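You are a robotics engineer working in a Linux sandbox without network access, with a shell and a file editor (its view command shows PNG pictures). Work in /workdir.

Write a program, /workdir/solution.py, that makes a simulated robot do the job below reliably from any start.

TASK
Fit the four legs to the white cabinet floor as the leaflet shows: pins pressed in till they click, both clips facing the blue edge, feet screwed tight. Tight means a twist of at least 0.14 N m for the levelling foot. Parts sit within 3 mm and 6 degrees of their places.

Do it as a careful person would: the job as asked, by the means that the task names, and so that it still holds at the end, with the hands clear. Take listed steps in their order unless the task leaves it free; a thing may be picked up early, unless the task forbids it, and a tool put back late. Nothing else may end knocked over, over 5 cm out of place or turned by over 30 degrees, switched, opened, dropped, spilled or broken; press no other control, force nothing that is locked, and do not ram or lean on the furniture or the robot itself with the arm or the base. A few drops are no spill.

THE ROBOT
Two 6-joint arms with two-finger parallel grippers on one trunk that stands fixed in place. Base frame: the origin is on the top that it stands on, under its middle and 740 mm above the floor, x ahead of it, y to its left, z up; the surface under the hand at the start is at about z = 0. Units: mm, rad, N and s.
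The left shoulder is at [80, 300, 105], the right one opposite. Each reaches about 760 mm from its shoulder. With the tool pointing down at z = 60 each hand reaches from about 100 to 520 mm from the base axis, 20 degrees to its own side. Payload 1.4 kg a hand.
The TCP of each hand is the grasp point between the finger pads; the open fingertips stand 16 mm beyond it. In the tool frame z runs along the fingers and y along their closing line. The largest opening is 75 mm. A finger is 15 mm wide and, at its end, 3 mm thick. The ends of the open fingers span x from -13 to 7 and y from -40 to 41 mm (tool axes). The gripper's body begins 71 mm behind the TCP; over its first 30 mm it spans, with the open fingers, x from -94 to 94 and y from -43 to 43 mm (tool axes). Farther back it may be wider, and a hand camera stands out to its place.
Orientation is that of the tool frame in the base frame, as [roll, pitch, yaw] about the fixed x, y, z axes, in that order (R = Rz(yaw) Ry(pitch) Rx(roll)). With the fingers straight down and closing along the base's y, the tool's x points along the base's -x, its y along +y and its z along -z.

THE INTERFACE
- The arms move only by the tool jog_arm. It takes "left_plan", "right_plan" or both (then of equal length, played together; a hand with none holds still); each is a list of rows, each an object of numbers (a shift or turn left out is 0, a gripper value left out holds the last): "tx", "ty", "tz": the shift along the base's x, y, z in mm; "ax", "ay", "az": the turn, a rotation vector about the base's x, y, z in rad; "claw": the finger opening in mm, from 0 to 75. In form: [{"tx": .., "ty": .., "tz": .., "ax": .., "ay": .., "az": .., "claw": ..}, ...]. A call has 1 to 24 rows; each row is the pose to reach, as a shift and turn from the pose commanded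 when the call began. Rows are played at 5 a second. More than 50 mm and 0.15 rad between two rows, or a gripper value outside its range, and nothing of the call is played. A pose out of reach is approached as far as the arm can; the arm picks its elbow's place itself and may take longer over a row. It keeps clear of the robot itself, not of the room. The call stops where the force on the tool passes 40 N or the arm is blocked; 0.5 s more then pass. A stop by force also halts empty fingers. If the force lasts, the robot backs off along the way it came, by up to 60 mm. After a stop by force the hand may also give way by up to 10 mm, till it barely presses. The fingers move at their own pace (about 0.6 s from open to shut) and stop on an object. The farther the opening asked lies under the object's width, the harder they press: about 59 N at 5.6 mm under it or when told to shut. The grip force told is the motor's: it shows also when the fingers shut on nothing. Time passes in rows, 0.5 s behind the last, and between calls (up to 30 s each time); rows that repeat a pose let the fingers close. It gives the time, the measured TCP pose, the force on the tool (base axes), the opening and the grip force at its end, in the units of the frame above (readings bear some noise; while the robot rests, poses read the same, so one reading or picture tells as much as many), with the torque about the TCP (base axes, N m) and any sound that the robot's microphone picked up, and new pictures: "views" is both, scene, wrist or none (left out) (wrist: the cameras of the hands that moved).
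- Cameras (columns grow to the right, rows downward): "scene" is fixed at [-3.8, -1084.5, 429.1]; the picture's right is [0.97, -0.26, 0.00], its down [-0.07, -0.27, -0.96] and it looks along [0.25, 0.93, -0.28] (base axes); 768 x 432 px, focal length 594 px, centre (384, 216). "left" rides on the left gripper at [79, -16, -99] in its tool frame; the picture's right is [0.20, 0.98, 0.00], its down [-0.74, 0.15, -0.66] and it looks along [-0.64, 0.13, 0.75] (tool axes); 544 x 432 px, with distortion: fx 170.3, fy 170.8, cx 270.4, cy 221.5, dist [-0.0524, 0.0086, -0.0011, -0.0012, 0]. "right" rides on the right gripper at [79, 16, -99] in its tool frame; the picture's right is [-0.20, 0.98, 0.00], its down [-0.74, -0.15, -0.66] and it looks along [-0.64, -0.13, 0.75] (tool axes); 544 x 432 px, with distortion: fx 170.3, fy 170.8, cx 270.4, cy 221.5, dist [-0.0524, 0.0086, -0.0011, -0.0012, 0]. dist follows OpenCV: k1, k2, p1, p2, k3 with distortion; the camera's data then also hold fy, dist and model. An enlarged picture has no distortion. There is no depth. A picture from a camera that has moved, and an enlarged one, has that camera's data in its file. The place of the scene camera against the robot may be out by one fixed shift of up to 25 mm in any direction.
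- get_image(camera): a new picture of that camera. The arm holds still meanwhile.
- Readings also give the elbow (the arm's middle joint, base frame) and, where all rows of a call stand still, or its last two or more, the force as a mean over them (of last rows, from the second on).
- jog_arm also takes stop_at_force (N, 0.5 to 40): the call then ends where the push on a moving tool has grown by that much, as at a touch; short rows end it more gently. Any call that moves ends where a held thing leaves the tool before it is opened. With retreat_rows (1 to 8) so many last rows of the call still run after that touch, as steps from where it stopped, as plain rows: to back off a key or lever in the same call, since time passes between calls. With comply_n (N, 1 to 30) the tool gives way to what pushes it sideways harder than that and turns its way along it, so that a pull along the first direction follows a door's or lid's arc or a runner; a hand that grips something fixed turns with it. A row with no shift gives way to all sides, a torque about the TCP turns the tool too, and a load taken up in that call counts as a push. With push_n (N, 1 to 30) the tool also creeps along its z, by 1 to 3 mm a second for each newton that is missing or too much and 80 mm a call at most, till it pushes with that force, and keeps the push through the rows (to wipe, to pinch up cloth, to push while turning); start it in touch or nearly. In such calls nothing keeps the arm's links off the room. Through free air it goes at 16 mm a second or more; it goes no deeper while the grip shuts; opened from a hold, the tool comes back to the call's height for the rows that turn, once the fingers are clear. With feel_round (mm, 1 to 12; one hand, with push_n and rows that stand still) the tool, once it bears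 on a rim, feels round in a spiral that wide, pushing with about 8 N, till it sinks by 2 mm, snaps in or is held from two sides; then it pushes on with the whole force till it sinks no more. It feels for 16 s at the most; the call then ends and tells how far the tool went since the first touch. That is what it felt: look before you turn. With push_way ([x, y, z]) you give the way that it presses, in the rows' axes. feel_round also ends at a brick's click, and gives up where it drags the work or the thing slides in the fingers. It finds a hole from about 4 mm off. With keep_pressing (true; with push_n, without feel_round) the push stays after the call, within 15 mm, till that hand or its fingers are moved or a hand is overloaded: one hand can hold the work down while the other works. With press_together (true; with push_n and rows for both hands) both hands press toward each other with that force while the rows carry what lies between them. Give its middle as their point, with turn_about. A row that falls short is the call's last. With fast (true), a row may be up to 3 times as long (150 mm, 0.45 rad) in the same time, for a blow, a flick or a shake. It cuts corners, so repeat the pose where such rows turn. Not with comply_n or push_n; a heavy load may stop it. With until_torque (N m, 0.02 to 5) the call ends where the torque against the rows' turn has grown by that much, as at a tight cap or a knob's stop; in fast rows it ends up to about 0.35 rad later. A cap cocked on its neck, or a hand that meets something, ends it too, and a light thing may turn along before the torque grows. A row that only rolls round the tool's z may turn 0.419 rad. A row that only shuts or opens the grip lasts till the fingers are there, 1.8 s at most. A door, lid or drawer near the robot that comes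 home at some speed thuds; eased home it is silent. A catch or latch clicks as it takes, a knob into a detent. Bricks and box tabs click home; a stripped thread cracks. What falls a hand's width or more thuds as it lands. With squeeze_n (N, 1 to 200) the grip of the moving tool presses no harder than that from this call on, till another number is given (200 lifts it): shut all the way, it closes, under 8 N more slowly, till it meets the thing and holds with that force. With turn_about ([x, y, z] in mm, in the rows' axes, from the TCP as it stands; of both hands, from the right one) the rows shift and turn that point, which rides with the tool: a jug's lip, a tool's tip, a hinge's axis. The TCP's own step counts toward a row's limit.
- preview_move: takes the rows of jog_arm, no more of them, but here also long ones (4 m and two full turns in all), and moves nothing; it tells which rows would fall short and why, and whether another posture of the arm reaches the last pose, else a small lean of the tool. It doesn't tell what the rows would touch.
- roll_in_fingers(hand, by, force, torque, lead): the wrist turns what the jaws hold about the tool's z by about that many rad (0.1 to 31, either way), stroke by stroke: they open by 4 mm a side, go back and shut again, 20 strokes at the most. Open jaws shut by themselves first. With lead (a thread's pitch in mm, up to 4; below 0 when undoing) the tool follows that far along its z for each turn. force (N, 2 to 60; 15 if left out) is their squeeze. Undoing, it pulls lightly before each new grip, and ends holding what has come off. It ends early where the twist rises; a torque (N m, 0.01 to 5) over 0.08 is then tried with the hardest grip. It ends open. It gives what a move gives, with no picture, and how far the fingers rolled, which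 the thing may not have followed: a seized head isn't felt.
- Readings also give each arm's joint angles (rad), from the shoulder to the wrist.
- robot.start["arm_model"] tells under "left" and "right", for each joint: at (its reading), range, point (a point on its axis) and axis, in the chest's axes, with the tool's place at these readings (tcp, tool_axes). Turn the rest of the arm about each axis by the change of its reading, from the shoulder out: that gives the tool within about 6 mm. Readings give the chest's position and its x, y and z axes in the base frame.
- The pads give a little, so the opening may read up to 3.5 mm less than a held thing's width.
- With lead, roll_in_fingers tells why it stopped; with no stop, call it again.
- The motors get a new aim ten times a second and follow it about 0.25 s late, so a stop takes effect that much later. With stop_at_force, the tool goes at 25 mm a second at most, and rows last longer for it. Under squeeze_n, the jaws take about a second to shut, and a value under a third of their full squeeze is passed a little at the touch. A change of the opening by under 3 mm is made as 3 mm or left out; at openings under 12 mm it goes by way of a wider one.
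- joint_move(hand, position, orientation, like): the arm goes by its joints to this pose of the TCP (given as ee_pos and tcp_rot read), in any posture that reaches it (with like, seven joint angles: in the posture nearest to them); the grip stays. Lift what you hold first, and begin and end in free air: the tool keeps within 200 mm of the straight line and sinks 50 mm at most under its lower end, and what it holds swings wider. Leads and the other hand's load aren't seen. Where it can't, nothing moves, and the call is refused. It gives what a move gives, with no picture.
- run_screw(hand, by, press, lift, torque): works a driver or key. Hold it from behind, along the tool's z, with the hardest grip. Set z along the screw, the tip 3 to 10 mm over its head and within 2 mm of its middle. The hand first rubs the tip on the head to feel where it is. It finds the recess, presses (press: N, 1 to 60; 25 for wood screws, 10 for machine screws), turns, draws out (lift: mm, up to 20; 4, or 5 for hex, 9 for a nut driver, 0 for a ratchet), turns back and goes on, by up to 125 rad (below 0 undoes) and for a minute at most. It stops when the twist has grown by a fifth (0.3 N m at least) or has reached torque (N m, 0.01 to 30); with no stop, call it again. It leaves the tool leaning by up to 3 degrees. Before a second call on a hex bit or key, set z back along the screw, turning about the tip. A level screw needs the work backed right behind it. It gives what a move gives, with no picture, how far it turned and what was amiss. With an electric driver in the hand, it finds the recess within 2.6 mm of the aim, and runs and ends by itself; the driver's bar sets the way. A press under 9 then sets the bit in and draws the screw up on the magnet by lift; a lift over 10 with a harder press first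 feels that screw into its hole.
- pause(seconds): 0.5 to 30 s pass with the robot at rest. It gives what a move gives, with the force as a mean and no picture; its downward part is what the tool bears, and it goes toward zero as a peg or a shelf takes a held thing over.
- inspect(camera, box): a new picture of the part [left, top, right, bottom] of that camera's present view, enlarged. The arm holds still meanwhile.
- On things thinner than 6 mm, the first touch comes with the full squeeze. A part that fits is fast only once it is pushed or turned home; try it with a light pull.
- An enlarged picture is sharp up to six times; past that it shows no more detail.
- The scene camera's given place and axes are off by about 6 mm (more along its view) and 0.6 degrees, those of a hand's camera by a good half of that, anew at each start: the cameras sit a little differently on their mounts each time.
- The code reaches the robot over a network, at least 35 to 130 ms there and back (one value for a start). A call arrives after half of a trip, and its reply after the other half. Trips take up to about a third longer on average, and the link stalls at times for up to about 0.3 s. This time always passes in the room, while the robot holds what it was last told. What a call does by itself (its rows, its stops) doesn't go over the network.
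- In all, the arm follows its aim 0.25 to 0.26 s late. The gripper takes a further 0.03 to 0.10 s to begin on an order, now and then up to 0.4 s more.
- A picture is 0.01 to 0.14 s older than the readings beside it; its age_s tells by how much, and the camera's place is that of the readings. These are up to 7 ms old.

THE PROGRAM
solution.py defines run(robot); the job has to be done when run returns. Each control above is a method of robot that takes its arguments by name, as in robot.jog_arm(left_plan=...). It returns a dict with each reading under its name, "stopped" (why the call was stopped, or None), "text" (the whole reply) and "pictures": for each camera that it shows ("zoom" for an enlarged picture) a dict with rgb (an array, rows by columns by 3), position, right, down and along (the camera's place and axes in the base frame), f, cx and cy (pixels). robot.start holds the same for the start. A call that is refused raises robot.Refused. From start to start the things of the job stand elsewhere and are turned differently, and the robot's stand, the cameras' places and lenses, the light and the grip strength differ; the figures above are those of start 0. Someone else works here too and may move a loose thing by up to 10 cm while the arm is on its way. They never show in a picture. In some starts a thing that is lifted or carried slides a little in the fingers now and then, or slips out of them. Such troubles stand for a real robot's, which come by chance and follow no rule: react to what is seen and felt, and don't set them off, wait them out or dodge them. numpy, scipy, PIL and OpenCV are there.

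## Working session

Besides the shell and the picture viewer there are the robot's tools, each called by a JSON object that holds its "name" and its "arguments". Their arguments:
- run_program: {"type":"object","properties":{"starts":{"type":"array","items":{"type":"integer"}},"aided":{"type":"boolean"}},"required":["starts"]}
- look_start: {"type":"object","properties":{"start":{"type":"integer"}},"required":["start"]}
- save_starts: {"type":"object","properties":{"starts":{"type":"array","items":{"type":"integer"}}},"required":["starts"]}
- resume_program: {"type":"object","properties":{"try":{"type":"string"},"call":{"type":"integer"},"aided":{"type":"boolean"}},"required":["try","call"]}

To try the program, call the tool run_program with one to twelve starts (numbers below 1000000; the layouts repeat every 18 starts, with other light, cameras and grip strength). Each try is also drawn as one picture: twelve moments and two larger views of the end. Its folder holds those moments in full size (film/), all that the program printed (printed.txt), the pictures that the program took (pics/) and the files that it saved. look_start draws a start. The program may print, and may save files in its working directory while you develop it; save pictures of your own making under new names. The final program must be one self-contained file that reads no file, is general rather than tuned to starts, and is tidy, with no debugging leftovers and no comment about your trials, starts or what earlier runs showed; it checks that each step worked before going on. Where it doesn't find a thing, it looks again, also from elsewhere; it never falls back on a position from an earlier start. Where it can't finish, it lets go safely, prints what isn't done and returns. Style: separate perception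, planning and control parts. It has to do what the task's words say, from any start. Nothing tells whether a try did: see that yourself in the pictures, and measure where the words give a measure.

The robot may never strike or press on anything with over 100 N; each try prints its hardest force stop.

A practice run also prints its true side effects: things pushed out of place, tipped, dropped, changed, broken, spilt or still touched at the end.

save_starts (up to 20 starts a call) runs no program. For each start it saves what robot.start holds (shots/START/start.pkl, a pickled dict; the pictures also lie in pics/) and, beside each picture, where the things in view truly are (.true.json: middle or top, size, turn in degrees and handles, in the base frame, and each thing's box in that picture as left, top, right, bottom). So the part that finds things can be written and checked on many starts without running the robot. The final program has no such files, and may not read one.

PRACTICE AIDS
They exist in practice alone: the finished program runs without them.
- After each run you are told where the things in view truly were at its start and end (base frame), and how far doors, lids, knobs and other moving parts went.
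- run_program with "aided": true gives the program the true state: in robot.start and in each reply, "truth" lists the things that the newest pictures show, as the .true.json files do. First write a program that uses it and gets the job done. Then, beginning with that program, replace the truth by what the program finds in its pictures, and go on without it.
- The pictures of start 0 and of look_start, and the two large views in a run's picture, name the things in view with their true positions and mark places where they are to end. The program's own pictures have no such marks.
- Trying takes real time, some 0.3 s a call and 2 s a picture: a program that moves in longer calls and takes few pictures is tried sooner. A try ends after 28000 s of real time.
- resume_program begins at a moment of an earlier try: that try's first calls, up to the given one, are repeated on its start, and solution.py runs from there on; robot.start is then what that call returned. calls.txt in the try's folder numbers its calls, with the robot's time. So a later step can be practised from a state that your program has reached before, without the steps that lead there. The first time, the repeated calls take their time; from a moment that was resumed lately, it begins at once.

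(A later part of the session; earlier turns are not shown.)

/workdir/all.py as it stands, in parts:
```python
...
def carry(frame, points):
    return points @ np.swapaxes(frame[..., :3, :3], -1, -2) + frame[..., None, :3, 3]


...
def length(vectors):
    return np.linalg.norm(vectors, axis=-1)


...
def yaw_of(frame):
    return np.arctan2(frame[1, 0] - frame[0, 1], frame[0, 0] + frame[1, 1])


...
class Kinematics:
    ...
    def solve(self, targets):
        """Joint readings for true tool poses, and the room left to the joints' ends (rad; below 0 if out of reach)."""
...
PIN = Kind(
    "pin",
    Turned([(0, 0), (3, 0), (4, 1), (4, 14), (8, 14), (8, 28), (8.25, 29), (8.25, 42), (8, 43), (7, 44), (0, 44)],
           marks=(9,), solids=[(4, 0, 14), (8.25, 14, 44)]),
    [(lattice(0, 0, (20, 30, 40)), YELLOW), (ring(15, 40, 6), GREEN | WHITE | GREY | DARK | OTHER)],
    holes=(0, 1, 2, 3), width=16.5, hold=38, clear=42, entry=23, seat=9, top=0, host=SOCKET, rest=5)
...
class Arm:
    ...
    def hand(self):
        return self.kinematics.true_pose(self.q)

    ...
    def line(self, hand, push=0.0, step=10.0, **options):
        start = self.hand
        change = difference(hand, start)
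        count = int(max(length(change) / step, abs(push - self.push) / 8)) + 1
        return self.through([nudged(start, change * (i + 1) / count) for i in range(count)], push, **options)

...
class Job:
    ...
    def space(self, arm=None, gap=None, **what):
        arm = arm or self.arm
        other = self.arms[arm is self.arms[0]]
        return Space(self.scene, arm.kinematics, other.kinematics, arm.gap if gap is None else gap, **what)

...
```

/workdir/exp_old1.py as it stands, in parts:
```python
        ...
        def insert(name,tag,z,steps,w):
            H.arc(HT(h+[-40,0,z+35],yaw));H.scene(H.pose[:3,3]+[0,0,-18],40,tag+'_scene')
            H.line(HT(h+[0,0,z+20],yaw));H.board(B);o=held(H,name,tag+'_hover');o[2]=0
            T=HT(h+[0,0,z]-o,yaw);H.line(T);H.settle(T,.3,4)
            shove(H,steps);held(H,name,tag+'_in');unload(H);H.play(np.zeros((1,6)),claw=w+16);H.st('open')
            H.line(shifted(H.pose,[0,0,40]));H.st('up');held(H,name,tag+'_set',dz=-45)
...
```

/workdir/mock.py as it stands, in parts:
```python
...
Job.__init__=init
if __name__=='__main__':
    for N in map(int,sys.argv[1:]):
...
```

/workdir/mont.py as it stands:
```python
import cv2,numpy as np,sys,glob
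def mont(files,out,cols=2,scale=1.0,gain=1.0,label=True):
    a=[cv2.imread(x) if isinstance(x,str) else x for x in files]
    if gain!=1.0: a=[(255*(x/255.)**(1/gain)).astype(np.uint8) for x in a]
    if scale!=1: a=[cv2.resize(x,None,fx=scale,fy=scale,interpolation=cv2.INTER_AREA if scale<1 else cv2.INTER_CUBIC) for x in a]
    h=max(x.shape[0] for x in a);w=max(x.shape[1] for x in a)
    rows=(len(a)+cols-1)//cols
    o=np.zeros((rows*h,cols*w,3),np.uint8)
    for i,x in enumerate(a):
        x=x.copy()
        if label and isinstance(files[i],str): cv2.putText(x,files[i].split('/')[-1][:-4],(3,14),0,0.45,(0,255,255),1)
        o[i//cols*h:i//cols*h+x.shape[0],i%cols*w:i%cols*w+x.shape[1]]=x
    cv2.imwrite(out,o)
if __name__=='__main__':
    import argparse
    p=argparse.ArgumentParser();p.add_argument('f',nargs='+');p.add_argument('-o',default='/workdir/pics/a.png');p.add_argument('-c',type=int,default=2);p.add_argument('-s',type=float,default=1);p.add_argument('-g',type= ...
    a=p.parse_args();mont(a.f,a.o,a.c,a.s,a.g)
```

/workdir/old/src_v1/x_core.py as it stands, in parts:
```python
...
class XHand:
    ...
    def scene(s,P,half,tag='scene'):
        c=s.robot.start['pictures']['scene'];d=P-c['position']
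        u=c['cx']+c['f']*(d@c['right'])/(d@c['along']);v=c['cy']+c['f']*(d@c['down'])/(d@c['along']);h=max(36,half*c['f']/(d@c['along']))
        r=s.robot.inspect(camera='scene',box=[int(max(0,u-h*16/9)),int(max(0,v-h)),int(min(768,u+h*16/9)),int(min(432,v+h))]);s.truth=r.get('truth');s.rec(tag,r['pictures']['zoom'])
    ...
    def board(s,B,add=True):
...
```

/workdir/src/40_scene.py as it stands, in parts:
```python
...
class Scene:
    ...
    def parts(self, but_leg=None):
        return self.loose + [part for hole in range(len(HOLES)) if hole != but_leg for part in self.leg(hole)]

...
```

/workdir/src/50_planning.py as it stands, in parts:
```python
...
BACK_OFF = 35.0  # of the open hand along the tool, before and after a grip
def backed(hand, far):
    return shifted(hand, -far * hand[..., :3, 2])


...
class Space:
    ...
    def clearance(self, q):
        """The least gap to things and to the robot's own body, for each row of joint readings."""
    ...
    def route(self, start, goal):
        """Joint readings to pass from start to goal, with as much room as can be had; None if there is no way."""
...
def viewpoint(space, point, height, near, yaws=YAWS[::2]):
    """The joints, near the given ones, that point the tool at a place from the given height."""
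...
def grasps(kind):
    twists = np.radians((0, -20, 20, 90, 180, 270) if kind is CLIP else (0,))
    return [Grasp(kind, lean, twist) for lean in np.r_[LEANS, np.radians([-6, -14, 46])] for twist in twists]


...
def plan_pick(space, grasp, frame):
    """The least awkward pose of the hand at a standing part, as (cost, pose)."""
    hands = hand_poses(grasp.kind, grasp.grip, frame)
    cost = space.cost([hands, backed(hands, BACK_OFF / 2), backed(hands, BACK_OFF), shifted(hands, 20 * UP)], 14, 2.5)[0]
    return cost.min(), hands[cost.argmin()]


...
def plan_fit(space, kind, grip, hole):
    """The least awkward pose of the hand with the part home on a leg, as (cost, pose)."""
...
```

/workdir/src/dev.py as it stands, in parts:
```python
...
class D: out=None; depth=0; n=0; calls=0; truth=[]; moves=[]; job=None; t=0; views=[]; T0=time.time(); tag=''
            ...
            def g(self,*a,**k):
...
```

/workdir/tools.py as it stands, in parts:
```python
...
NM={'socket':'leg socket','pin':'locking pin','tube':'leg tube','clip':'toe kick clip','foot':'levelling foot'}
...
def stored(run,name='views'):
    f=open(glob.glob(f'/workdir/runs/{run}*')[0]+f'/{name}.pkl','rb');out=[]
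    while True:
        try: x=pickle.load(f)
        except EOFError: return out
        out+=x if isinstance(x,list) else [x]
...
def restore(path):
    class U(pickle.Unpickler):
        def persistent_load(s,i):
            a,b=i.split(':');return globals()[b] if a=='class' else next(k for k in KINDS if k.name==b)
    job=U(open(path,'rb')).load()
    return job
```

View /workdir/pics/a.png

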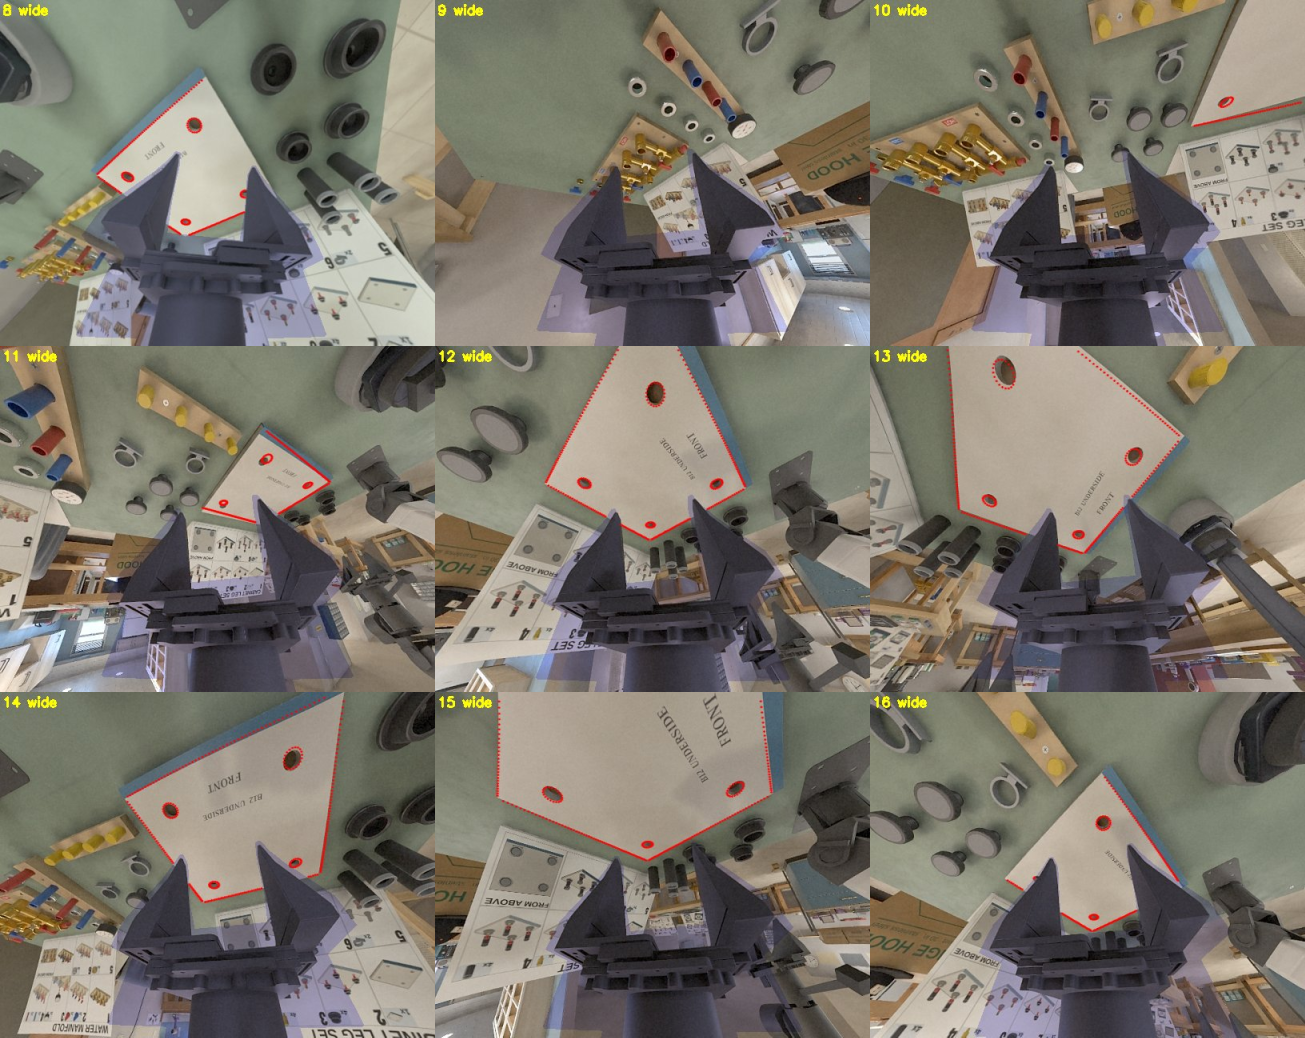

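```bash
cd /workdir/runs; grep -n -E "SETBACK|HEARD|STOPPED" 026_start120/out.txt | grep -v -E "looked at|no free way" | head -20; n=$(grep -n "slipped" 026_start120/out.txt | head -1 | cut -d: -f1); sed -n "$((n-22)),$((n+8))p" 026_start120/out.txt | cut -c1-420
```

```text
338:  HEARD snap
376:  HEARD snap
415:  HEARD snap
456:  HEARD snap
596:   STOPPED stopped in row 13 (left hand): the held thing left the tool; the commanded pose is now the measured one
597:   SETBACK a tube slipped out of the fingers
606:    HEARD thud, thud, thud
735:  SETBACK no tube can be brought to its place
789:  SETBACK no tube can be brought to its place
863:  SETBACK no tube can be brought to its place
927:  SETBACK no tube can be brought to its place
1013:  SETBACK no tube can be brought to its place
1108:  SETBACK no tube can be brought to its place
 see_on_leg tube 1 [c315 t443 r1283]
  v104 tube sup 0.62 n 243 at [190.4 340.   22.6] d [-1.4 -1.1 -0.4 -0.4  0.5 -0. ] 0.2s tube:[204, 342] z[23, 103] t0 y178
  -> [190.4 340.   22.6]y-2
carry_out fit tube 0 [c316 t443 r1284]
 take_stock  [c316 t443 r1284]
 choose tube 0 [c316 t443 r1284]
  -> (left tube@[557.3 460.6  -0.2] lean46q0)
 pick left tube@[557.3 460.6  -0.2] lean46q0 [c316 t443 r1285]
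  look_down_on [557.3 460.6  -0.2] [-0.5  0.8  1.1  0.8  0.9 -1. ] [c316 t443 r1285]
   ~15 [490.2 486.6 125.2]y-20 miss [ 1.   1.4  0.2 -0.1 -0.4 -0. ] push 0.0 F [-6.5 -3.8 -3.2] Tz -0.03 gap 45.2   
   v105 wide [490.2 486.6 125.2]y-20
  check_surroundings view [c318 t448 r1293]
  ~4 [533.9 479.9  89.4]y-40 miss [ 0.4 -0.5  1.7  0.3 -0.4 -0. ] push 0.0 F [-0.5  0.1 -0.2] Tz 0.02 gap 50.2   
  v106 tube sup 0.71 n 220 at [556.3 462.6   0.6] d [-1.   1.9  0.8  0.3  0.4  0. ] 0.2s tube:[567, 469] z[0, 80] t0 y-71
  ~4 [550.3 465.8  61.2]y-40 miss [-1.5 -0.3 -2.9 -0.   0.6  0.2] push 0.0 F [-0.4 -0.7  0.4] Tz -0.03 gap 50.2   
  ~1 [553.1 467.7  65.1]y-40 miss [ 1.4  1.6  1.   0.2 -0.4 -0.1] push 0.0 F [-5.5 -3.4 -1.5] Tz -0.01 gap 50.2   
  ~1 [551.8 465.9  64.7]y-40 miss [ 0.  -0.2  0.6  0.2  0.1 -0.2] push 0.0 F [0.4 0.7 0.9] Tz -0.01 gap 50.2   
  fingers 0 -> 30.4 52.5N  
  ~4 [551.5 467.4  90.5]y-40 miss [-0.3  1.3  4.4  0.1  0.   0.2] push 0.0 F [-1.2 -1.2  0.5] Tz 0.02 gap 30.4 load z 26.5  
 put_on 0 [c325 t457 r1311]
  enter 0 [c325 t457 r1311]
   STOPPED stopped in row 13 (left hand): the held thing left the tool; the commanded pose is now the measured one
   SETBACK a tube slipped out of the fingers
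 recover a tube slipped out of the fingers [c326 t462 r1330]
  v107 wide [348.7 422.  170.1]y-38
  TRUTH socket[374,339,25]t0y-132 tube[374,339,63]t0y-112 clip[274,71,7]t0y-92 socket[370,169,25]t0y143 tube[204,342,63]t0y178 clip[267,-61,7]t0y-97 socket[204,342,25]t0y-99 tube[370,169,63]t0y-80 socket[200,173,25]t0y-130 tube[289,456,16]t89y139 pin[370,169,32]t0y-52 foot[359,66,19]t0y-76 pin[374,339,31]t0y-14 foot[344,-26,19]t0y-89 pin[200,173,31]t1y-78
  begin_search [348.7 422.  170.1] [c327 t462 r1332]
  fingers 18 -> 18.2 0.0N  
 take_stock  [c328 t464 r1334]
  visit [348.7 422.    0. ] [c328 t464 r1334]
   look_down_on [348.7 422.    0. ] [c328 t464 r1334]
```

```bash
cd /workdir/runs; grep -n -E "SETBACK|STOPPED" 026_start119/out.txt | head -5; n=$(grep -n "SETBACK" 026_start119/out.txt | grep -v -E "looked at" | head -1 | cut -d: -f1); sed -n "$((n-22)),$((n+8))p" 026_start119/out.txt | cut -c1-220
```

```text
587:   SETBACK the left hand met something (left hand out of reach, approached as far as the arm can)
671:     SETBACK a place can't be looked at
690:     SETBACK a place can't be looked at
704:     SETBACK a place can't be looked at
724:     SETBACK a place can't be looked at
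  ~1 [546.5 580.6  62.1]y20 miss [-1.2  1.5 -2.1  0.1  0.2 -0.1] push 0.0 F [ 1.1  0.3 -0.9] Tz -0.02 gap 49.9   
  ~1 [548.9 578.2  68.3]y20 miss [ 1.2 -1.   4.1  0.  -0.3  0. ] push 0.0 F [-8.6 -4.8 -1.8] Tz 0.04 gap 49.9   
  ~1 [547.1 581.   63.7]y20 miss [-0.5  1.9 -0.5  0.2 -0.2  0.1] push 0.0 F [1.2 0.1 0.4] Tz -0.02 gap 49.9   
  fingers 0 -> 30.9 53.7N  
  ~4 [547.7 578.1  85.2]y20 miss [ 0.1 -1.1 -1.  -0.4  0.2 -0.1] push 0.0 F [-1.4 -0.7 -0.8] Tz -0.02 gap 30.9 load z 20.7  
 put_on 0 [c314 t438 r1294]
  enter 0 [c314 t438 r1294]
   ~34 [244.8 274.5 130.2]y6 miss [-0.5  0.  -0.3  0.2  0.5  0.1] push 0.0 F [0.7 0.5 0.6] Tz -0.02 gap 30.9 load z 65.7  
   line_up 0 [c316 t447 r1317]
    v099 tube sup 0.90 n 201 at [248.4 275.2  65.9] d [ 0.4 -0.   0.2  0.2  0.1 -0. ] 0.2s tube:[245, 274] z[66, 146] t1 y-103
    v100 socket sup 0.76 n 326 at [244.6 274.2   6.6] d [-0.6 -0.4 -0.4 -0.1  0.1  0. ] 0.2s socket:[241, 273] z[7, 42] t0 y-93
    -> [244.6 274.3  -0.4]y6
   ~1 [239.  273.7 129.7]y6 miss [-1.4 -0.2 -0.5  0.2  0.   0. ] push 0.0 F [ 1.2 -0.2  1. ] Tz 0.0 gap 30.9 load z 65.5  
   ~3 [239.7 273.7 108.6]y7 miss [-0.8 -0.2 -0.3 -0.2  0.1  0.1] push 0.0 F [ 0.  -0.5 -0.3] Tz 0.01 gap 30.9 load z 44.3  
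   ~5 [241.  275.   95.4]y6 miss [ 0.5  1.1 -0.5  0.2  0.  -0.1] push 0 F [0.4 0.  0. ] Tz -0.02 gap 30.9 load z 31.1  
   -> [244.6 274.3  -0.4]y6
  slide_home [244.6 274.3  -0.4]y6 23 [c320 t451 r1333]
   ~2 [240.9 274.2  87.6]y6 miss [ 0.5  0.3  0.7 -0.1 -0.3 -0.1] push 0.0 F [0.  0.6 1.1] Tz 0.0 gap 30.9 load z 23.4  
   ~2 [240.5 275.1  85.7]y7 miss [ 0.   1.2 -1.1  0.1  0.4  0.2] push 8 F [-0.7 -0.1  6.2] Tz 0.05 gap 30.9 load z 21.5  left hand out of reach, approached as far as the arm can
  let_go  [c322 t454 r1347]
   fingers 46 -> 45.9 0.2N  
   ~5 [228.4 277.1  75. ]y6 miss [ 15.3   2.4 -31.4  -0.    0.   -0. ] push 0.0 F [ 0.7 -0.9  0.8] Tz -0.04 gap 45.9   left hand out of reach, approached as far as the arm can
   SETBACK the left hand met something (left hand out of reach, approached as far as the arm can)
 recover the left hand met something (left hand out of reach, approached as far as the arm can) [c324 t455 r1354]
  v101 wide [228.4 277.1  75. ]y6
  TRUTH socket[392,461,25]t0y-167 tube[392,461,63]t0y-103 clip[295,167,7]t0y-99 socket[223,442,25]t0y-27 tube[409,290,63]t0y-132 clip[264,32,7]t0y-82 socket[410,291,25]t0y-159 tube[223,443,63]t0y-89 socket[241,274,25]t0y
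 take_stock  [c325 t455 r1355]
  proposals tube 0.70@552,580 0.59@-80,352 0.56@524,564 0.55@580,596 0.48@-60,320 0.46@388,708 0.42@404,156 0.40@524,596 3.2s
  examine tube [552. 580.   0.]y0 [c325 t455 r1358]
   visit [552. 580.   0.] [c325 t455 r1358]
    look_down_on [552. 580.   0.] [c325 t455 r1358]
```

```bash
cd /workdir/runs; for s in 111 115 117 110; do echo == $s; n=$(grep -n "gone from" 026_start$s/out.txt | head -1 | cut -d: -f1); sed -n "$((n-11)),$((n+4))p" 026_start$s/out.txt | cut -c1-330; done
```

```text
== 111
   v037 clip sup 0.72 n 215 at [284.  159.3   0.1] d [ 4.  -0.7  0.1 -0.4  0.2 -2. ] 1.0s clip:[285, 158] z[0, 14] t0 y-72
 choose socket 3 [c61 t72 r246]
  -> (left socket@[114.5 520.8   0.2] lean0q0)
 pick left socket@[114.5 520.8   0.2] lean0q0 [c61 t72 r247]
  look_down_on [114.5 520.8   0.2] [-1.3  0.1  2.1  0.9  1.6  0. ] [c61 t72 r247]
   ~20 [112.4 520.  123.8]y80 miss [-2.  -0.6 -1.2  0.1  0.4 -0. ] push 0.0 F [0.3 1.4 1.3] Tz 0.0 gap 74.9   
   v038 wide [112.4 520.  123.8]y80
  check_surroundings view [c63 t84 r262]
  ~2 [113.6 519.5  71.2]y80 miss [-0.8 -1.1 -0.   0.  -0.3 -0.1] push 0.0 F [-0.7  0.4 -0.8] Tz 0.0 gap 61.0   
  v039 socket sup 0.01 n 8 at [119.9 526.6   0.4] d [ 5.5  5.8  0.2 -0.   0.   0. ] 0.5s socket:[155, 601] z[-6, 45] t21 y-106
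  begin_search [114.5 520.8   0.2] [c65 t85 r267]
  SETBACK a socket is gone from its place
 recover a socket is gone from its place [c65 t85 r267]
  v040 wide [113.6 519.5  71.2]y80
  TRUTH socket[156,602,19]t32y-106 tube[373,572,40]t0y-69 clip[285,158,7]t0y-72 socket[218,617,18]t0y-82 tube[376,638,40]t0y-113 clip[268,28,7]t0y-69 socket[293,563,18]t0y-91 tube[430,564,40]t0y-68 socket[302,656,18]t0y-70 tube[497,670,40]t0y-120 pin[195,184,27]t0y-90 foot[359,185,19]t0y-90 pin[195,138,27]t0y-90 foot[343,28,19]t
 take_stock  [c66 t85 r269]
== 115
   v037 clip sup 0.78 n 241 at [262.8  35.2   0.6] d [ 2.8  1.2  0.6 -0.3  0.  11.6] 0.7s clip:[257, 38] z[0, 14] t0 y-88
 choose socket 3 [c61 t70 r234]
  -> (left socket@[223.4 498.8  -0.8] lean0q0)
 pick left socket@[223.4 498.8  -0.8] lean0q0 [c61 t70 r236]
  look_down_on [223.4 498.8  -0.8] [-0.9  0.2  2.   1.   1.6  0.1] [c61 t70 r236]
   ~17 [221.4 498.6 124.9]y60 miss [-2.  -0.3 -0.1 -0.   0.3  0.2] push 0.0 F [ 0.9  0.9 -0.1] Tz -0.02 gap 75.0   
   v038 wide [221.4 498.6 124.9]y60
  check_surroundings view [c63 t77 r248]
  ~2 [224.3 498.5  70.7]y60 miss [ 0.9 -0.3  0.5 -0.3 -0.3 -0.4] push 0.0 F [0.1 0.6 0.3] Tz -0.03 gap 61.1   
  v039 socket sup 0.02 n 14 at [228.  497.9  -0.9] d [ 4.6 -1.  -0.1  0.1  0.1  0. ] 0.2s socket:[198, 547] z[0, 35] t0 y-95
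  begin_search [223.4 498.8  -0.8] [c65 t79 r253]
  SETBACK a socket is gone from its place
 recover a socket is gone from its place [c65 t79 r253]
  v040 wide [224.3 498.5  70.7]y60
  TRUTH socket[143,445,18]t0y-72 tube[380,450,40]t0y-105 clip[257,38,7]t0y-88 socket[198,547,18]t0y-95 tube[372,539,40]t0y-77 clip[256,-56,7]t0y-88 socket[292,470,18]t0y-86 tube[436,445,40]t0y-92 socket[291,560,18]t0y-92 tube[544,467,40]t0y-53 pin[195,84,27]t0y-90 foot[345,77,19]t0y-92 pin[195,38,27]t0y-90 foot[348,-18,19]t0y-10
 take_stock  [c66 t79 r254]
== 117
   v205 clip sup 0.07 n 14 at [483.1 352.7  -0.1] d [-2.9 -9.3 -0.1  0.  -0.   1. ] 0.9s clip:[265, -35] z[0, 14] t0 y-93
 choose socket 3 [c384 t806 r1723]
  -> (left socket@[255.9 449.6  -0.2] lean0q0)
 pick left socket@[255.9 449.6  -0.2] lean0q0 [c384 t806 r1725]
  look_down_on [255.9 449.6  -0.2] [-0.6  0.1  2.1  1.   1.5 -0.3] [c384 t806 r1725]
   ~6 [255.3 450.4 124. ]y0 miss [-0.7  0.7 -1.  -0.1  0.3  0.2] push 0.0 F [ 0.3  0.  -0.1] Tz 0.01 gap 75.0   
   v206 wide [255.3 450.4 124. ]y0
  check_surroundings view [c386 t814 r1737]
  ~2 [256.5 449.8  71.3]y10 miss [ 0.5  0.1  0.4 -0.2  0.1 -0.2] push 0.0 F [-0.2 -1.2  1.8] Tz -0.02 gap 61.0   
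  v207 socket sup 0.01 n 9 at [252.5 445.1  -0.4] d [-3.4 -4.5 -0.3 -0.  -0.   0. ] 0.3s socket:[275, 483] z[0, 35] t0 y-87
  begin_search [255.9 449.6  -0.2] [c388 t816 r1740]
  SETBACK a socket is gone from its place
 recover a socket is gone from its place [c388 t816 r1740]
  v208 wide [256.5 449.8  71.3]y10
  TRUTH socket[150,371,18]t0y-83 tube[372,372,40]t0y-100 clip[265,-35,7]t0y-93 socket[156,459,18]t0y-74 tube[366,463,40]t0y-83 clip[260,-143,7]t0y-103 socket[290,367,18]t0y-82 tube[452,368,40]t0y-125 socket[275,483,18]t0y-87 tube[445,468,40]t0y-74 pin[195,-16,27]t0y-90 foot[343,-44,19]t0y-97 pin[195,-62,27]t0y-90 foot[346,-124,1
 take_stock  [c389 t816 r1742]
== 110
 take_stock  [c235 t346 r957]
 choose pin 1 [c235 t346 r957]
  -> (left pin@[156.7 187.4   4.9] lean0q0)
 pick left pin@[156.7 187.4   4.9] lean0q0 [c235 t346 r958]
  look_down_on [156.7 187.4   4.9] [ 1.  -0.3  2.4  1.1  1.6 -0.5] [c235 t346 r958]
   ~12 [157.4 186.9 125.6]y-80 miss [ 0.6 -0.3  0.6 -0.3  0.3 -0.1] push 0.0 F [1.4 0.4 0.4] Tz -0.01 gap 20.5   
   v090 wide [157.4 186.9 125.6]y-80
  check_surroundings view [c237 t350 r965]
   v091 foot sup 0.75 n 167 at [313.2 238.3   1.7] d [-0.1  0.8  0.2 -0.3 -0.8  0. ] 0.2s foot:[302, 239] z[0, 39] t0 y-86
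   v092 clip sup 0.37 n 112 at [220.9 226.5   0.5] d [ 0.1 -0.2  0.2 -0.2 -0.1  0. ] 0.5s clip:[204, 227] z[0, 14] t0 y-90
   begin_search [220.8 226.6   0.3] [c239 t350 r968]
   SETBACK a clip is gone from its place
 recover a clip is gone from its place [c239 t350 r968]
  v093 wide [157.4 186.9 125.6]y-80
  TRUTH socket[380,337,25]t0y-161 tube[315,611,40]t0y-96 clip[204,227,7]t0y-90 socket[377,507,25]t0y-110 tube[447,671,40]t0y-61 clip[218,160,7]t0y-70 tube[388,597,40]t0y-93 socket[210,334,25]t0y-48 tube[352,735,40]t0y-99 pin[145,234,27]t0y-90 foot[302,239,19]t0y-86 pin[145,188,27]t0y-90 foot[296,158,19]t0y-107 pin[379,337,31]t1y
 take_stock  [c240 t350 r970]
```

```bash
cd /workdir; cat > an11.py <<'E'
from tools import *
# history of true part poses per run: report unexpected changes of loose parts
for run in sorted(glob.glob('runs/026_*')):
    V=stored(run[5:]);last={};print('==',run[-3:],len(V))
    first={}
    for d in V:
        for x in d['truth']:
            if x['name'] in NM.values() and x['tilt']>8: 
                k=(x['name'],round(x['centre'][0]/30),round(x['centre'][1]/30),round(x['tilt']/10))
                if k not in first and x['foot_top_z'][0]<20: first[k]=1;print('  tilted',d['n'],x['name'],x['centre'],x['tilt'],x['foot_top_z'])
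E
python an11.py | head -60; cat runs/026_start111/calls.txt | head -5; ls runs/026_start111 | head -30
```

```text
== 108 328
== 109 67
== 110 583
== 111 623
  tilted 39 leg socket [155.0, 601.0, 19.0] 21 [-6.0, 45.0]
  tilted 40 leg socket [156.0, 602.0, 19.0] 32 [-9.0, 48.0]
== 113 873
== 115 160
== 116 201
== 117 318
== 119 209
== 120 194
  tilted 107 leg tube [289.0, 456.0, 16.0] 89 [0.0, 33.0]
  tilted 108 leg tube [105.0, 205.0, -724.0] 90 [-744.0, -704.0]
== 121 123
== 124 886
1 3.1 s jog_arm
2 6.2 s jog_arm
3 7.2 s jog_arm
4 8.2 s jog_arm
5 8.3 s get_image
calls.txt
film
film.png
job0021.pkl
job0209.pkl
job0330.pkl
job0449.pkl
jogs.pkl
moves.pkl
out.txt
pics
printed.txt
solution.py
v000.jpg
v001.jpg
v002.jpg
v003.jpg
v004.jpg
v005.jpg
v006.jpg
v007.jpg
v008.jpg
v009.jpg
v010.jpg
v011.jpg
v012.jpg
v013.jpg
v014.jpg
v015.jpg
v016.jpg
```

```bash
cd /workdir; python - <<'E'
from mont import mont
fs=[f'runs/026_start111/v{n:03d}.jpg' for n in (38,39,40)]+[f'runs/026_start115/v{n:03d}.jpg' for n in (38,39,40)]+[f'runs/026_start120/v{n:03d}.jpg' for n in (105,107,108)]
mont(fs,'pics/a.png',3,.8,label=False)
E
python - <<'E'
import sys;sys.path.insert(0,'/workdir')
from tools import *
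for r,ns in (('111',(37,38,39)),('115',(37,38,39)),('117',(205,206,207))):
    for d in stored('026_start'+r):
        if d['n'] in ns: print(r,d['n'],[(x['centre'],x['tilt']) for x in d['truth'] if x['name']=='leg socket'])
E
```

```text
111 37 [([120.0, 520.0, 18.0], 0), ([293.0, 563.0, 18.0], 0)]
111 38 [([120.0, 520.0, 18.0], 0), ([218.0, 617.0, 18.0], 0), ([293.0, 563.0, 18.0], 0), ([302.0, 656.0, 18.0], 0)]
111 39 [([155.0, 601.0, 19.0], 21), ([218.0, 617.0, 18.0], 0), ([293.0, 563.0, 18.0], 0), ([302.0, 656.0, 18.0], 0)]
115 37 [([221.0, 500.0, 18.0], 0), ([292.0, 470.0, 18.0], 0), ([291.0, 560.0, 18.0], 0)]
115 38 [([143.0, 445.0, 18.0], 0), ([221.0, 500.0, 18.0], 0), ([292.0, 470.0, 18.0], 0), ([291.0, 560.0, 18.0], 0)]
115 39 [([143.0, 445.0, 18.0], 0), ([198.0, 547.0, 18.0], 0), ([292.0, 470.0, 18.0], 0), ([291.0, 560.0, 18.0], 0)]
117 205 [([150.0, 371.0, 18.0], 0), ([156.0, 459.0, 18.0], 0), ([290.0, 367.0, 18.0], 0), ([247.0, 438.0, 18.0], 0)]
117 206 [([150.0, 371.0, 18.0], 0), ([156.0, 459.0, 18.0], 0), ([290.0, 367.0, 18.0], 0), ([247.0, 438.0, 18.0], 0)]
117 207 [([150.0, 371.0, 18.0], 0), ([156.0, 459.0, 18.0], 0), ([290.0, 367.0, 18.0], 0), ([275.0, 483.0, 18.0], 0)]
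```

View /workdir/pics/a.png

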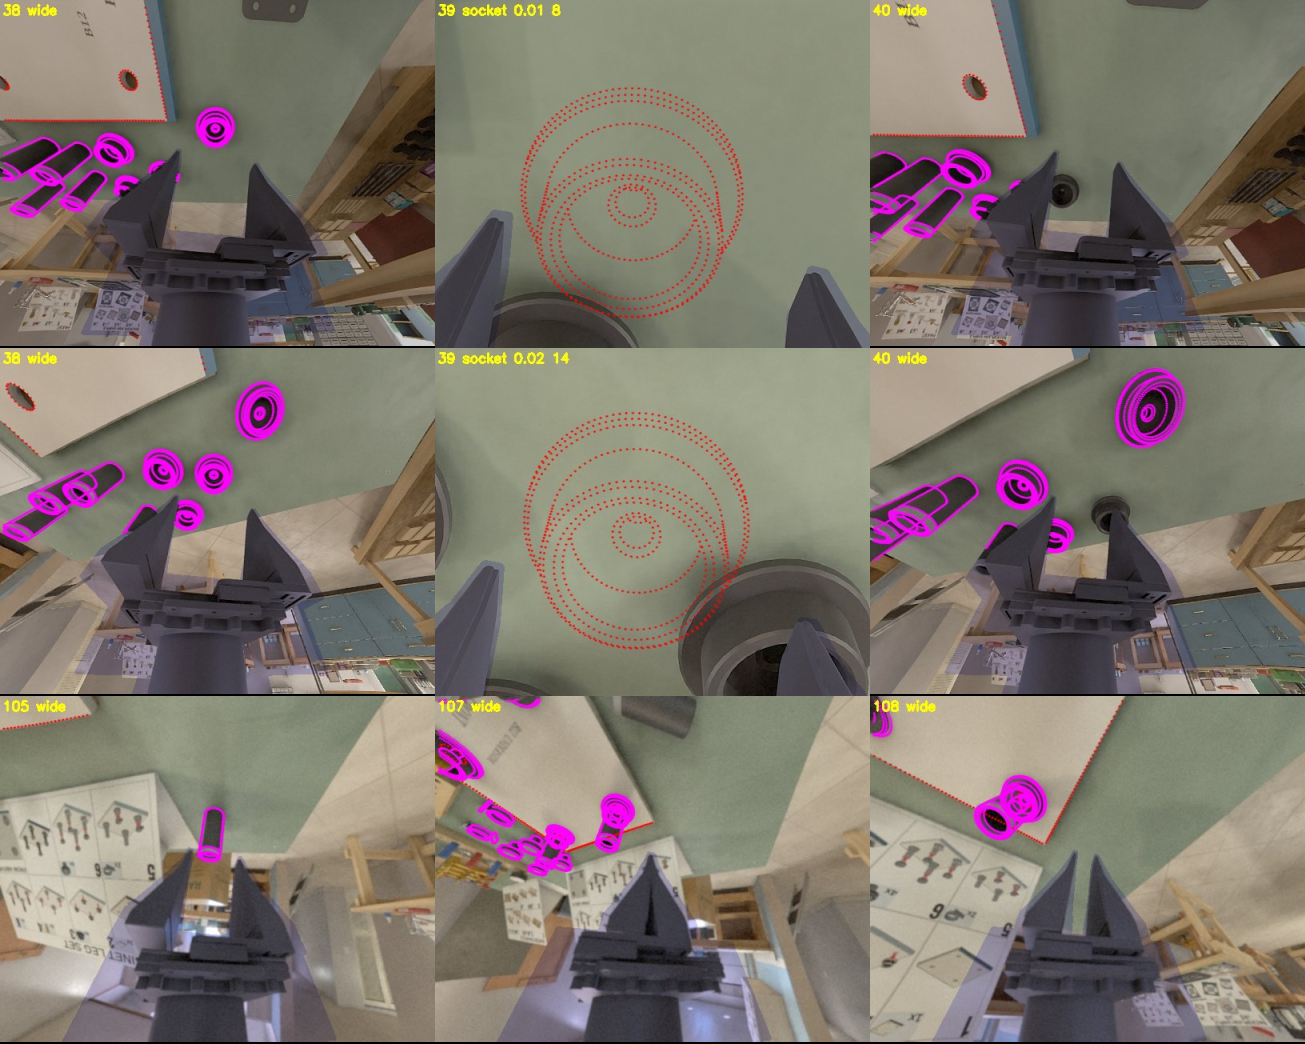

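```bash
cd /workdir; cat > an12.py <<'E'
import re,glob,numpy as np
for run in sorted(glob.glob('runs/026_*')):
    L=open(run+'/out.txt').read().split('\n');out=[];n=0
    for i,l in enumerate(L):
        if l.strip().startswith('line_up'):
            m=re.search(r'v(\d+) (\w+) sup ([\d.]+) n (\d+) at \[.*?\] d \[(.*?)\]',L[i+1])
            if m:
                n+=1;d=np.array(m[5].split(),float)
                if np.abs(d[:3]).max()>1.8 or np.abs(d[3:]).max()>1.5 or float(m[3])<.55: out.append(f'v{m[1]} {m[2]} s{m[3]} {d}')
    print(run[-3:],n,' | '.join(out))
E
python an12.py; cd runs; for s in 109; do n=$(grep -n "no free way" 026_start$s/out.txt | tail -1 | cut -d: -f1); sed -n "$((n-12)),$((n+1))p" 026_start$s/out.txt | cut -c1-200; done; ls 026_start109/job* 026_start117/job* 026_start121/job* | tr '\n' ' '
```

```text
108 18 v251 pin s0.70 [ 0.  -1.1 -2.8  1.1  0.1  0. ] | v289 clip s0.74 [-2.1  0.5  0.1 -0.4  0.   1.8] | v318 foot s0.75 [ 0.4 -0.2 -2.7 -0.1 -0.1 -0. ]
109 4 
110 18 v171 clip s0.50 [ 3.6 -0.5  0.2  0.2 -0.  -1.3]
111 3 
113 8 
115 18 v055 socket s0.78 [ 1.9  0.1  1.3  0.1 -0.5  0. ] | v096 tube s0.89 [ 0.1 -0.5  2.  -0.  -0.3  0. ] | v123 foot s0.69 [-1.9  0.5  0.7  0.2 -0.   0. ] | v130 foot s0.82 [-0.  -0.4  3.2 -0.  -0.2  0. ]
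116 18 v089 socket s0.71 [ 0.7 -0.3  2.1  0.4 -0.2  0. ] | v129 tube s0.84 [-0.1 -0.5 -2.2  0.4  0.2 -0. ]
117 13 v298 tube s0.86 [ 0.   0.   2.   0.  -0.6  0. ] | v308 clip s0.76 [-1.6  0.4 -0.4 -0.4 -3.2 -0. ]
119 12 
120 11 v071 pin s0.68 [ 0.9 -0.  -1.9 -0.4  0.6  0. ]
121 12 
124 6 
 pick left pin@[132.7  -4.    8. ] lean0q0 [c163 t233 r733]
  look_down_on [132.7  -4.    8. ] [ 1.3  0.4  1.7  1.1  1.6 -0. ] [c163 t233 r733]
   SETBACK there is no free way
 recover there is no free way [c163 t233 r735]
  v065 wide [132.6  -4.  124.8]y40
  TRUTH socket[347,214,25]t0y138 tube[303,545,40]t0y-83 clip[212,120,7]t0y-99 socket[347,385,25]t0y-139 tube[321,601,40]t0y-92 clip[217,34,7]t0y-102 socket[178,385,25]t0y-109 tube[315,491,40]t0y-89 so
 take_stock  [c164 t233 r740]
 choose pin 3 [c164 t233 r740]
  -> (left pin@[132.7  -4.    8. ] lean0q0)
 pick left pin@[132.7  -4.    8. ] lean0q0 [c164 t233 r741]
  look_down_on [132.7  -4.    8. ] [ 1.3  0.4  1.7  1.1  1.6 -0. ] [c164 t233 r741]
   SETBACK there is no free way
 recover there is no free way [c164 t233 r743]
  v066 wide [132.6  -4.  124.8]y40
026_start109/job0021.pkl 026_start109/job0086.pkl 026_start109/job0108.pkl 026_start109/job0131.pkl 026_start109/job0156.pkl 026_start117/job0039.pkl 026_start117/job0474.pkl 026_start117/job0497.pkl 026_start117/job0516.pkl 026_start117/job0537.pkl 026_start117/job0556.pkl 026_start117/job0578.pkl 026_start117/job0596.pkl 026_start117/job0614.pkl 026_start117/job0635.pkl 026_start117/job0653.pkl 026_start117/job0671.pkl 026_start117/job0695.pkl 026_start117/job0714.pkl 026_start121/job0038.pkl 026_start121/job0122.pkl 026_start121/job0144.pkl 026_start121/job0164.pkl 026_start121/job0185.pkl 026_start121/job0205.pkl 026_start121/job0227.pkl 026_start121/job0250.pkl 026_start121/job0273.pkl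 026_start121/job0293.pkl 026_start121/job0312.pkl 026_start121/job0332.pkl 026_start121/job0358.pkl 
```

```bash
cd /workdir; cat > an13.py <<'E'
from tools import *
def groundpic(job,title):
    sc=job.scene;g=sc.ground;im=np.zeros(g.SIZE+(3,),np.uint8);im[g.record[1].reshape(g.SIZE)]=(70,70,70);im[g.bare]=(60,140,60);im[g.depth>0]=(40,40,220)
    im=cv2.resize(im,None,fx=2,fy=2,interpolation=cv2.INTER_NEAREST)
    P=lambda p:(int((p[1]-g.LOW[1])/2),int((p[0]-g.LOW[0])/2))
    for p in sc.parts(): cv2.circle(im,P(p.place),int(p.kind.shape.radius/2),(255,255,0),1)
    cv2.polylines(im,[np.array([P(p) for p in carry(sc.board,np.array([[-135,-135,0],[-135,135,0],[135,135,0],[135,-135,0.]]))])],True,(255,255,255))
    cv2.line(im,*[P(p) for p in carry(sc.leaflet,np.array([[0,-210,0],[0,210,0.]]))],(255,255,255))
    for b in sc.bases: cv2.circle(im,P(b),20,(0,255,255))
    im=im[::-1,::-1].copy()[60:440,60:820];cv2.putText(im,title,(3,20),0,.6,(0,255,255),2);return im
if __name__=='__main__':
    ims=[]
    for f in ['109/job0156','117/job0714','121/job0358','110/job0021']:
        f=sorted(glob.glob('runs/026_start'+f[:3]+'/job*'))[-1];job=restore(f);ims.append(groundpic(job,f))
    cv2.imwrite('pics/a.png',np.vstack([np.hstack(ims[:2]),np.hstack(ims[2:])]))
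E
python an13.py
```

```text
(no output)
```

View /workdir/pics/a.png

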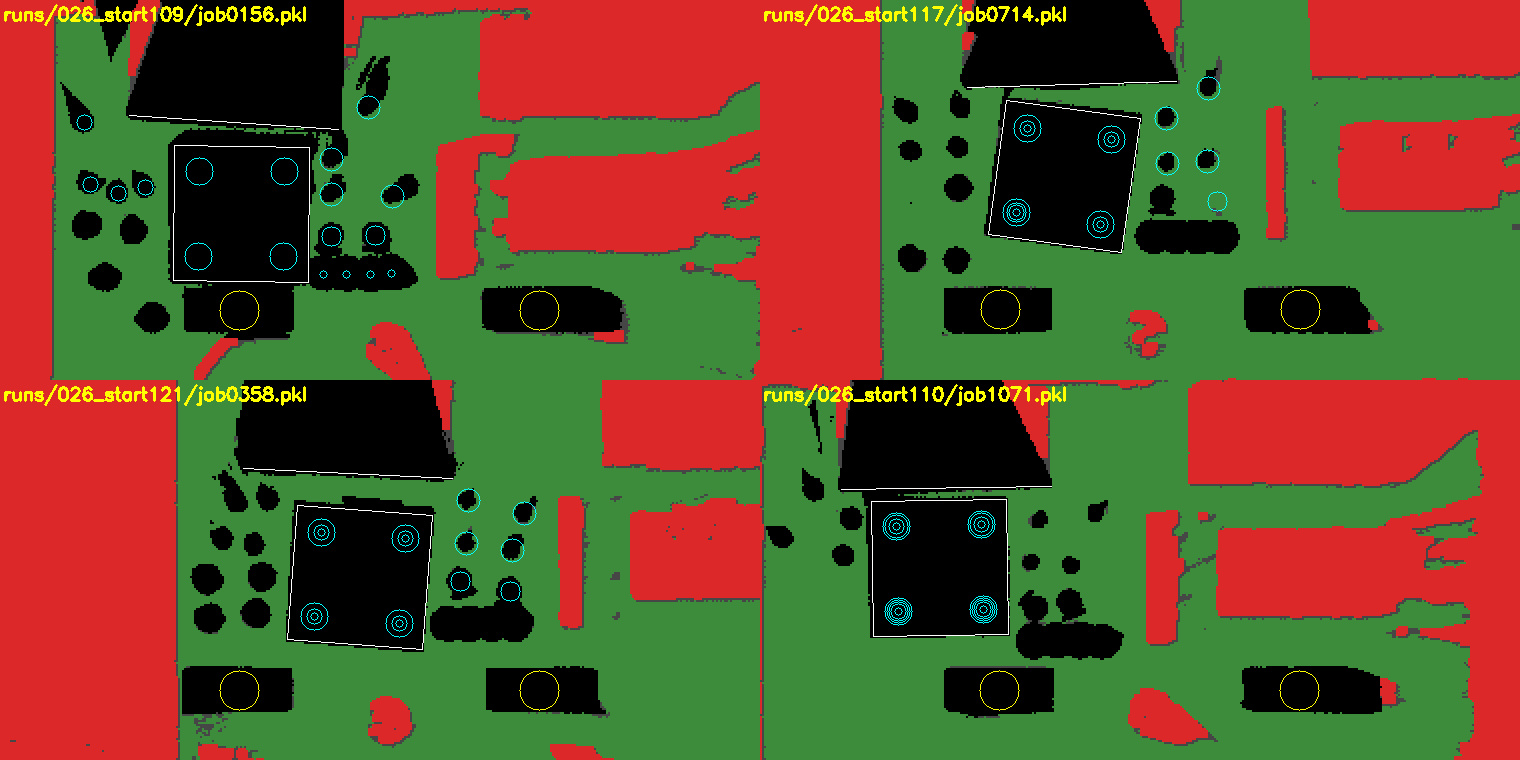

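```bash
cd /workdir; cat > an14.py <<'E'
from tools import *
job=restore('runs/026_start109/job0156.pkl');arm=job.arm
M=stored('026_start109','moves');arm.q=M[-1]['q'];print(np.degrees(arm.q),arm.hand[:3,3],arm.gap)
sp=job.space();near=np.array([1.3,.4,1.7,1.1,1.6,0])
q=viewpoint(sp,np.array([132.7,-4,8]),125,near);print('goal',np.degrees(q),sp.clearance(np.array([arm.q,q])))
t=time.time();print(sp.route(arm.q,q),time.time()-t)
print(sp.clearance(np.linspace(arm.q,q,12)))
print([l for l in open('runs/026_start109/out.txt') if l.startswith('   ~') or 'SETBACK' in l][-9:])
for f in ('117/job0714','121/job0358'):
    job=restore(f'runs/026_start{f}.pkl');k,hole=job.steps[0][1:];print(f,k.name,hole,job.scene.board[:3,3],np.degrees(yaw_of(job.scene.board)),[a.side for a in job.ready])
    P=[p for p in job.scene.loose if p.kind is k];print([(p.place,np.degrees(yaw_of(p.frame))) for p in P])
    for a in job.ready:
        for g in grasps(k):
            c=[plan_fit(job.space(a,g.gap,but_leg=h),k,g.grip,h)[0] for h in (0,1)];d=[plan_pick(job.space(a,g.gap,but=p),g,p.frame)[0] for p in P]
            if np.isfinite(d).any() or (np.isfinite(c).any() and g.lean==0): print(a.side,round(np.degrees(g.lean)),round(np.degrees(g.twist)),np.array(c),np.array(d))
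E
python an14.py
```

```text
[-38.91 -22.74 104.77  75.68  92.54   3.32] [205.28 421.4  199.42] 56.5
goal [ 68.3    5.29  98.52  73.7   90.81 110.78] [57.03 21.84]
[[-0.68 -0.4   1.83  1.32  1.62  0.06]
 [ 1.19  0.09  1.72  1.29  1.58  1.93]] 0.05292844772338867
[ 57.03  69.    85.76 105.63 117.3  111.71 105.84  99.52  83.86  68.32  41.34  21.84]
['   ~5 [164.8 213.8  78. ]y-20 miss [ 0.2 -0.1  0.8 -0.2 -0.3  0.1] push 0.0 F [ 0.1 -0.9 -1.6] Tz -0.01 gap 56.5   \n', '   ~15 [132.6  -4.  124.8]y40 miss [-0.  -0.2 -0.2  0.2  0.3 -0.3] push 0.0 F [ 1.1 -1.   0.9] Tz -0.01 gap 56.5   \n', '  SETBACK there is no free way\n', '   SETBACK there is no free way\n', '   SETBACK there is no free way\n', '   SETBACK there is no free way\n', '   SETBACK there is no free way\n', '   SETBACK there is no free way\n', '   SETBACK there is no free way\n']
117/job0714 clip 0 [327.33 171.82   0.  ] -7.791821641600488 ['left', 'right']
[(array([ 276.76, -134.29,   -1.1 ]), -12.546310887234972)]
left 0 0 [0.25 0.22] [inf]
left 0 -20 [0.27 0.23] [inf]
left 0 20 [0.24 0.25] [inf]
left 0 90 [ inf 0.57] [inf]
left 0 270 [0.23 0.53] [inf]
right -6 0 [inf inf] [4.07]
right -6 20 [inf inf] [4.06]
right -14 20 [inf inf] [3.96]
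right -14 180 [inf inf] [4.48]
121/job0358 clip 1 [284.69  59.47   0.  ] -4.255374273813199 ['left', 'right']
[(array([ 276.57, -140.97,   -1.16]), 18.02283467447248), (array([ 256.36, -240.88,   -1.08]), -6.306569615961974)]
left 0 0 [0.43 0.04] [inf inf]
left 0 -20 [0.92 0.02] [inf inf]
left 0 20 [0.21 0.06] [inf inf]
left 0 270 [ inf 0.04] [inf inf]
left -14 180 [inf inf] [4.2 inf]
right 0 0 [0.06  inf] [inf inf]
right 0 -20 [0.07  inf] [inf inf]
right 0 20 [0.04  inf] [inf inf]
right 0 90 [0.04  inf] [inf inf]
right -6 0 [0.07  inf] [4.06 4.01]
right -6 -20 [0.07  inf] [ inf 4.03]
right -6 20 [0.36  inf] [ inf 3.99]
right -14 0 [0.52  inf] [ inf 3.88]
right -14 -20 [0.07  inf] [3.96  inf]
right -14 90 [inf inf] [4.05  inf]
```

```bash
cd /workdir; cat > an14.py <<'E'
from tools import *
job=restore('runs/026_start109/job0156.pkl');arm=job.arm
M=stored('026_start109','moves');arm.q=M[-2]['q'];print(np.degrees(arm.q),arm.hand[:3,3],arm.gap)
p=min(job.scene.loose,key=lambda p:length(p.place-[132.7,-4,8]));g=grasps(PIN)[0]
hand=plan_pick(job.space(gap=g.gap,but=p),g,p.frame);print(hand);hand=hand[1]
sp=job.space(gap=g.gap);q=arm.kinematics.solve(backed(hand,BACK_OFF))[0]
print('goal',np.degrees(q),sp.clearance(np.array([arm.q,q])))
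t=time.time();print(sp.route(arm.q,q),time.time()-t)
print(sp.clearance(np.linspace(arm.q,q,12)))
sp=job.space()
job.scene.shunned=[arm.hand]
q=viewpoint(sp,p.place,125,arm.kinematics.solve(hand)[0]);print('goal',np.degrees(q),sp.clearance(np.array([arm.q,q])));print(sp.route(arm.q,q));print(sp.clearance(np.linspace(arm.q,q,12)))
E
python an14.py; grep -n -B6 -m1 "no free way" runs/026_start109/out.txt | cut -c1-200;  grep -n -A12 -m1 "carry_out fit pin" runs/026_start109/out.txt | cut -c1-200
```

```text
[ 68.21   5.63  98.2   73.98  90.63 110.41] [132.57  -3.96 124.81] 56.5
(0.0007877181053856077, array([[ -0.17,   0.98,   0.  , 132.7 ],
       [  0.98,   0.17,   0.  ,  -3.99],
       [  0.  ,   0.  ,  -1.  ,  54.  ],
       [  0.  ,   0.  ,   0.  ,   1.  ]]))
goal [76.54 18.91 89.93 68.61 90.85 -0.98] [22.15 20.42]
None 1.02504301071167
[ 22.15   1.21 -19.19 -38.23 -53.07 -55.1  -42.82 -25.84  -7.94   9.91  16.54  20.42]
goal [ 65.3    9.27  92.92  77.11  70.89 -92.55] [22.15 31.04]
None
[ 22.15 -17.38 -45.5  -29.49   8.48  21.33  34.08  41.02  29.12  17.92  18.91  31.04]
99-     ~7 [127.7 137.2 123.2]y-40 miss [-0.2  1.1 -1.8 -0.   0.2  0.2] push 0.0 F [ 0.4 -0.7  0.8] Tz -0.02 gap 75.1   
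100-     v029 wide [127.7 137.2 123.2]y-40
101-   v030 pin sup 0.61 n 100 at [131.8 132.3   6.3] d [ 1.8 -1.7  1.3  0.   0.6 -0. ] 0.3s pin:[145, 134] z[5, 49] t0 y-90
102-  examine pin [128.  -8.   5.]y0 [c52 t67 r235]
103-   visit [128.  -8.   5.] [c52 t67 r235]
104-    look_down_on [128.  -8.   5.] [c52 t67 r235]
105:     SETBACK there is no free way
284:carry_out fit pin 3 [c156 t227 r667]
285- side by side 12 of 12
286- take_stock  [c156 t227 r667]
287- choose pin 3 [c156 t227 r667]
288-  -> (left pin@[132.7  -4.    8. ] lean0q0)
289- pick left pin@[132.7  -4.    8. ] lean0q0 [c156 t227 r668]
290-  look_down_on [132.7  -4.    8. ] [ 1.3  0.4  1.7  1.1  1.6 -0. ] [c156 t227 r668]
291-   ~15 [132.6  -4.  124.8]y40 miss [-0.  -0.2 -0.2  0.2  0.3 -0.3] push 0.0 F [ 1.1 -1.   0.9] Tz -0.01 gap 56.5   
292-   v059 wide [132.6  -4.  124.8]y40
293-  check_surroundings view [c158 t233 r681]
294-  SETBACK there is no free way
295- recover there is no free way [c158 t233 r683]
296-  v060 wide [132.6  -4.  124.8]y40
```

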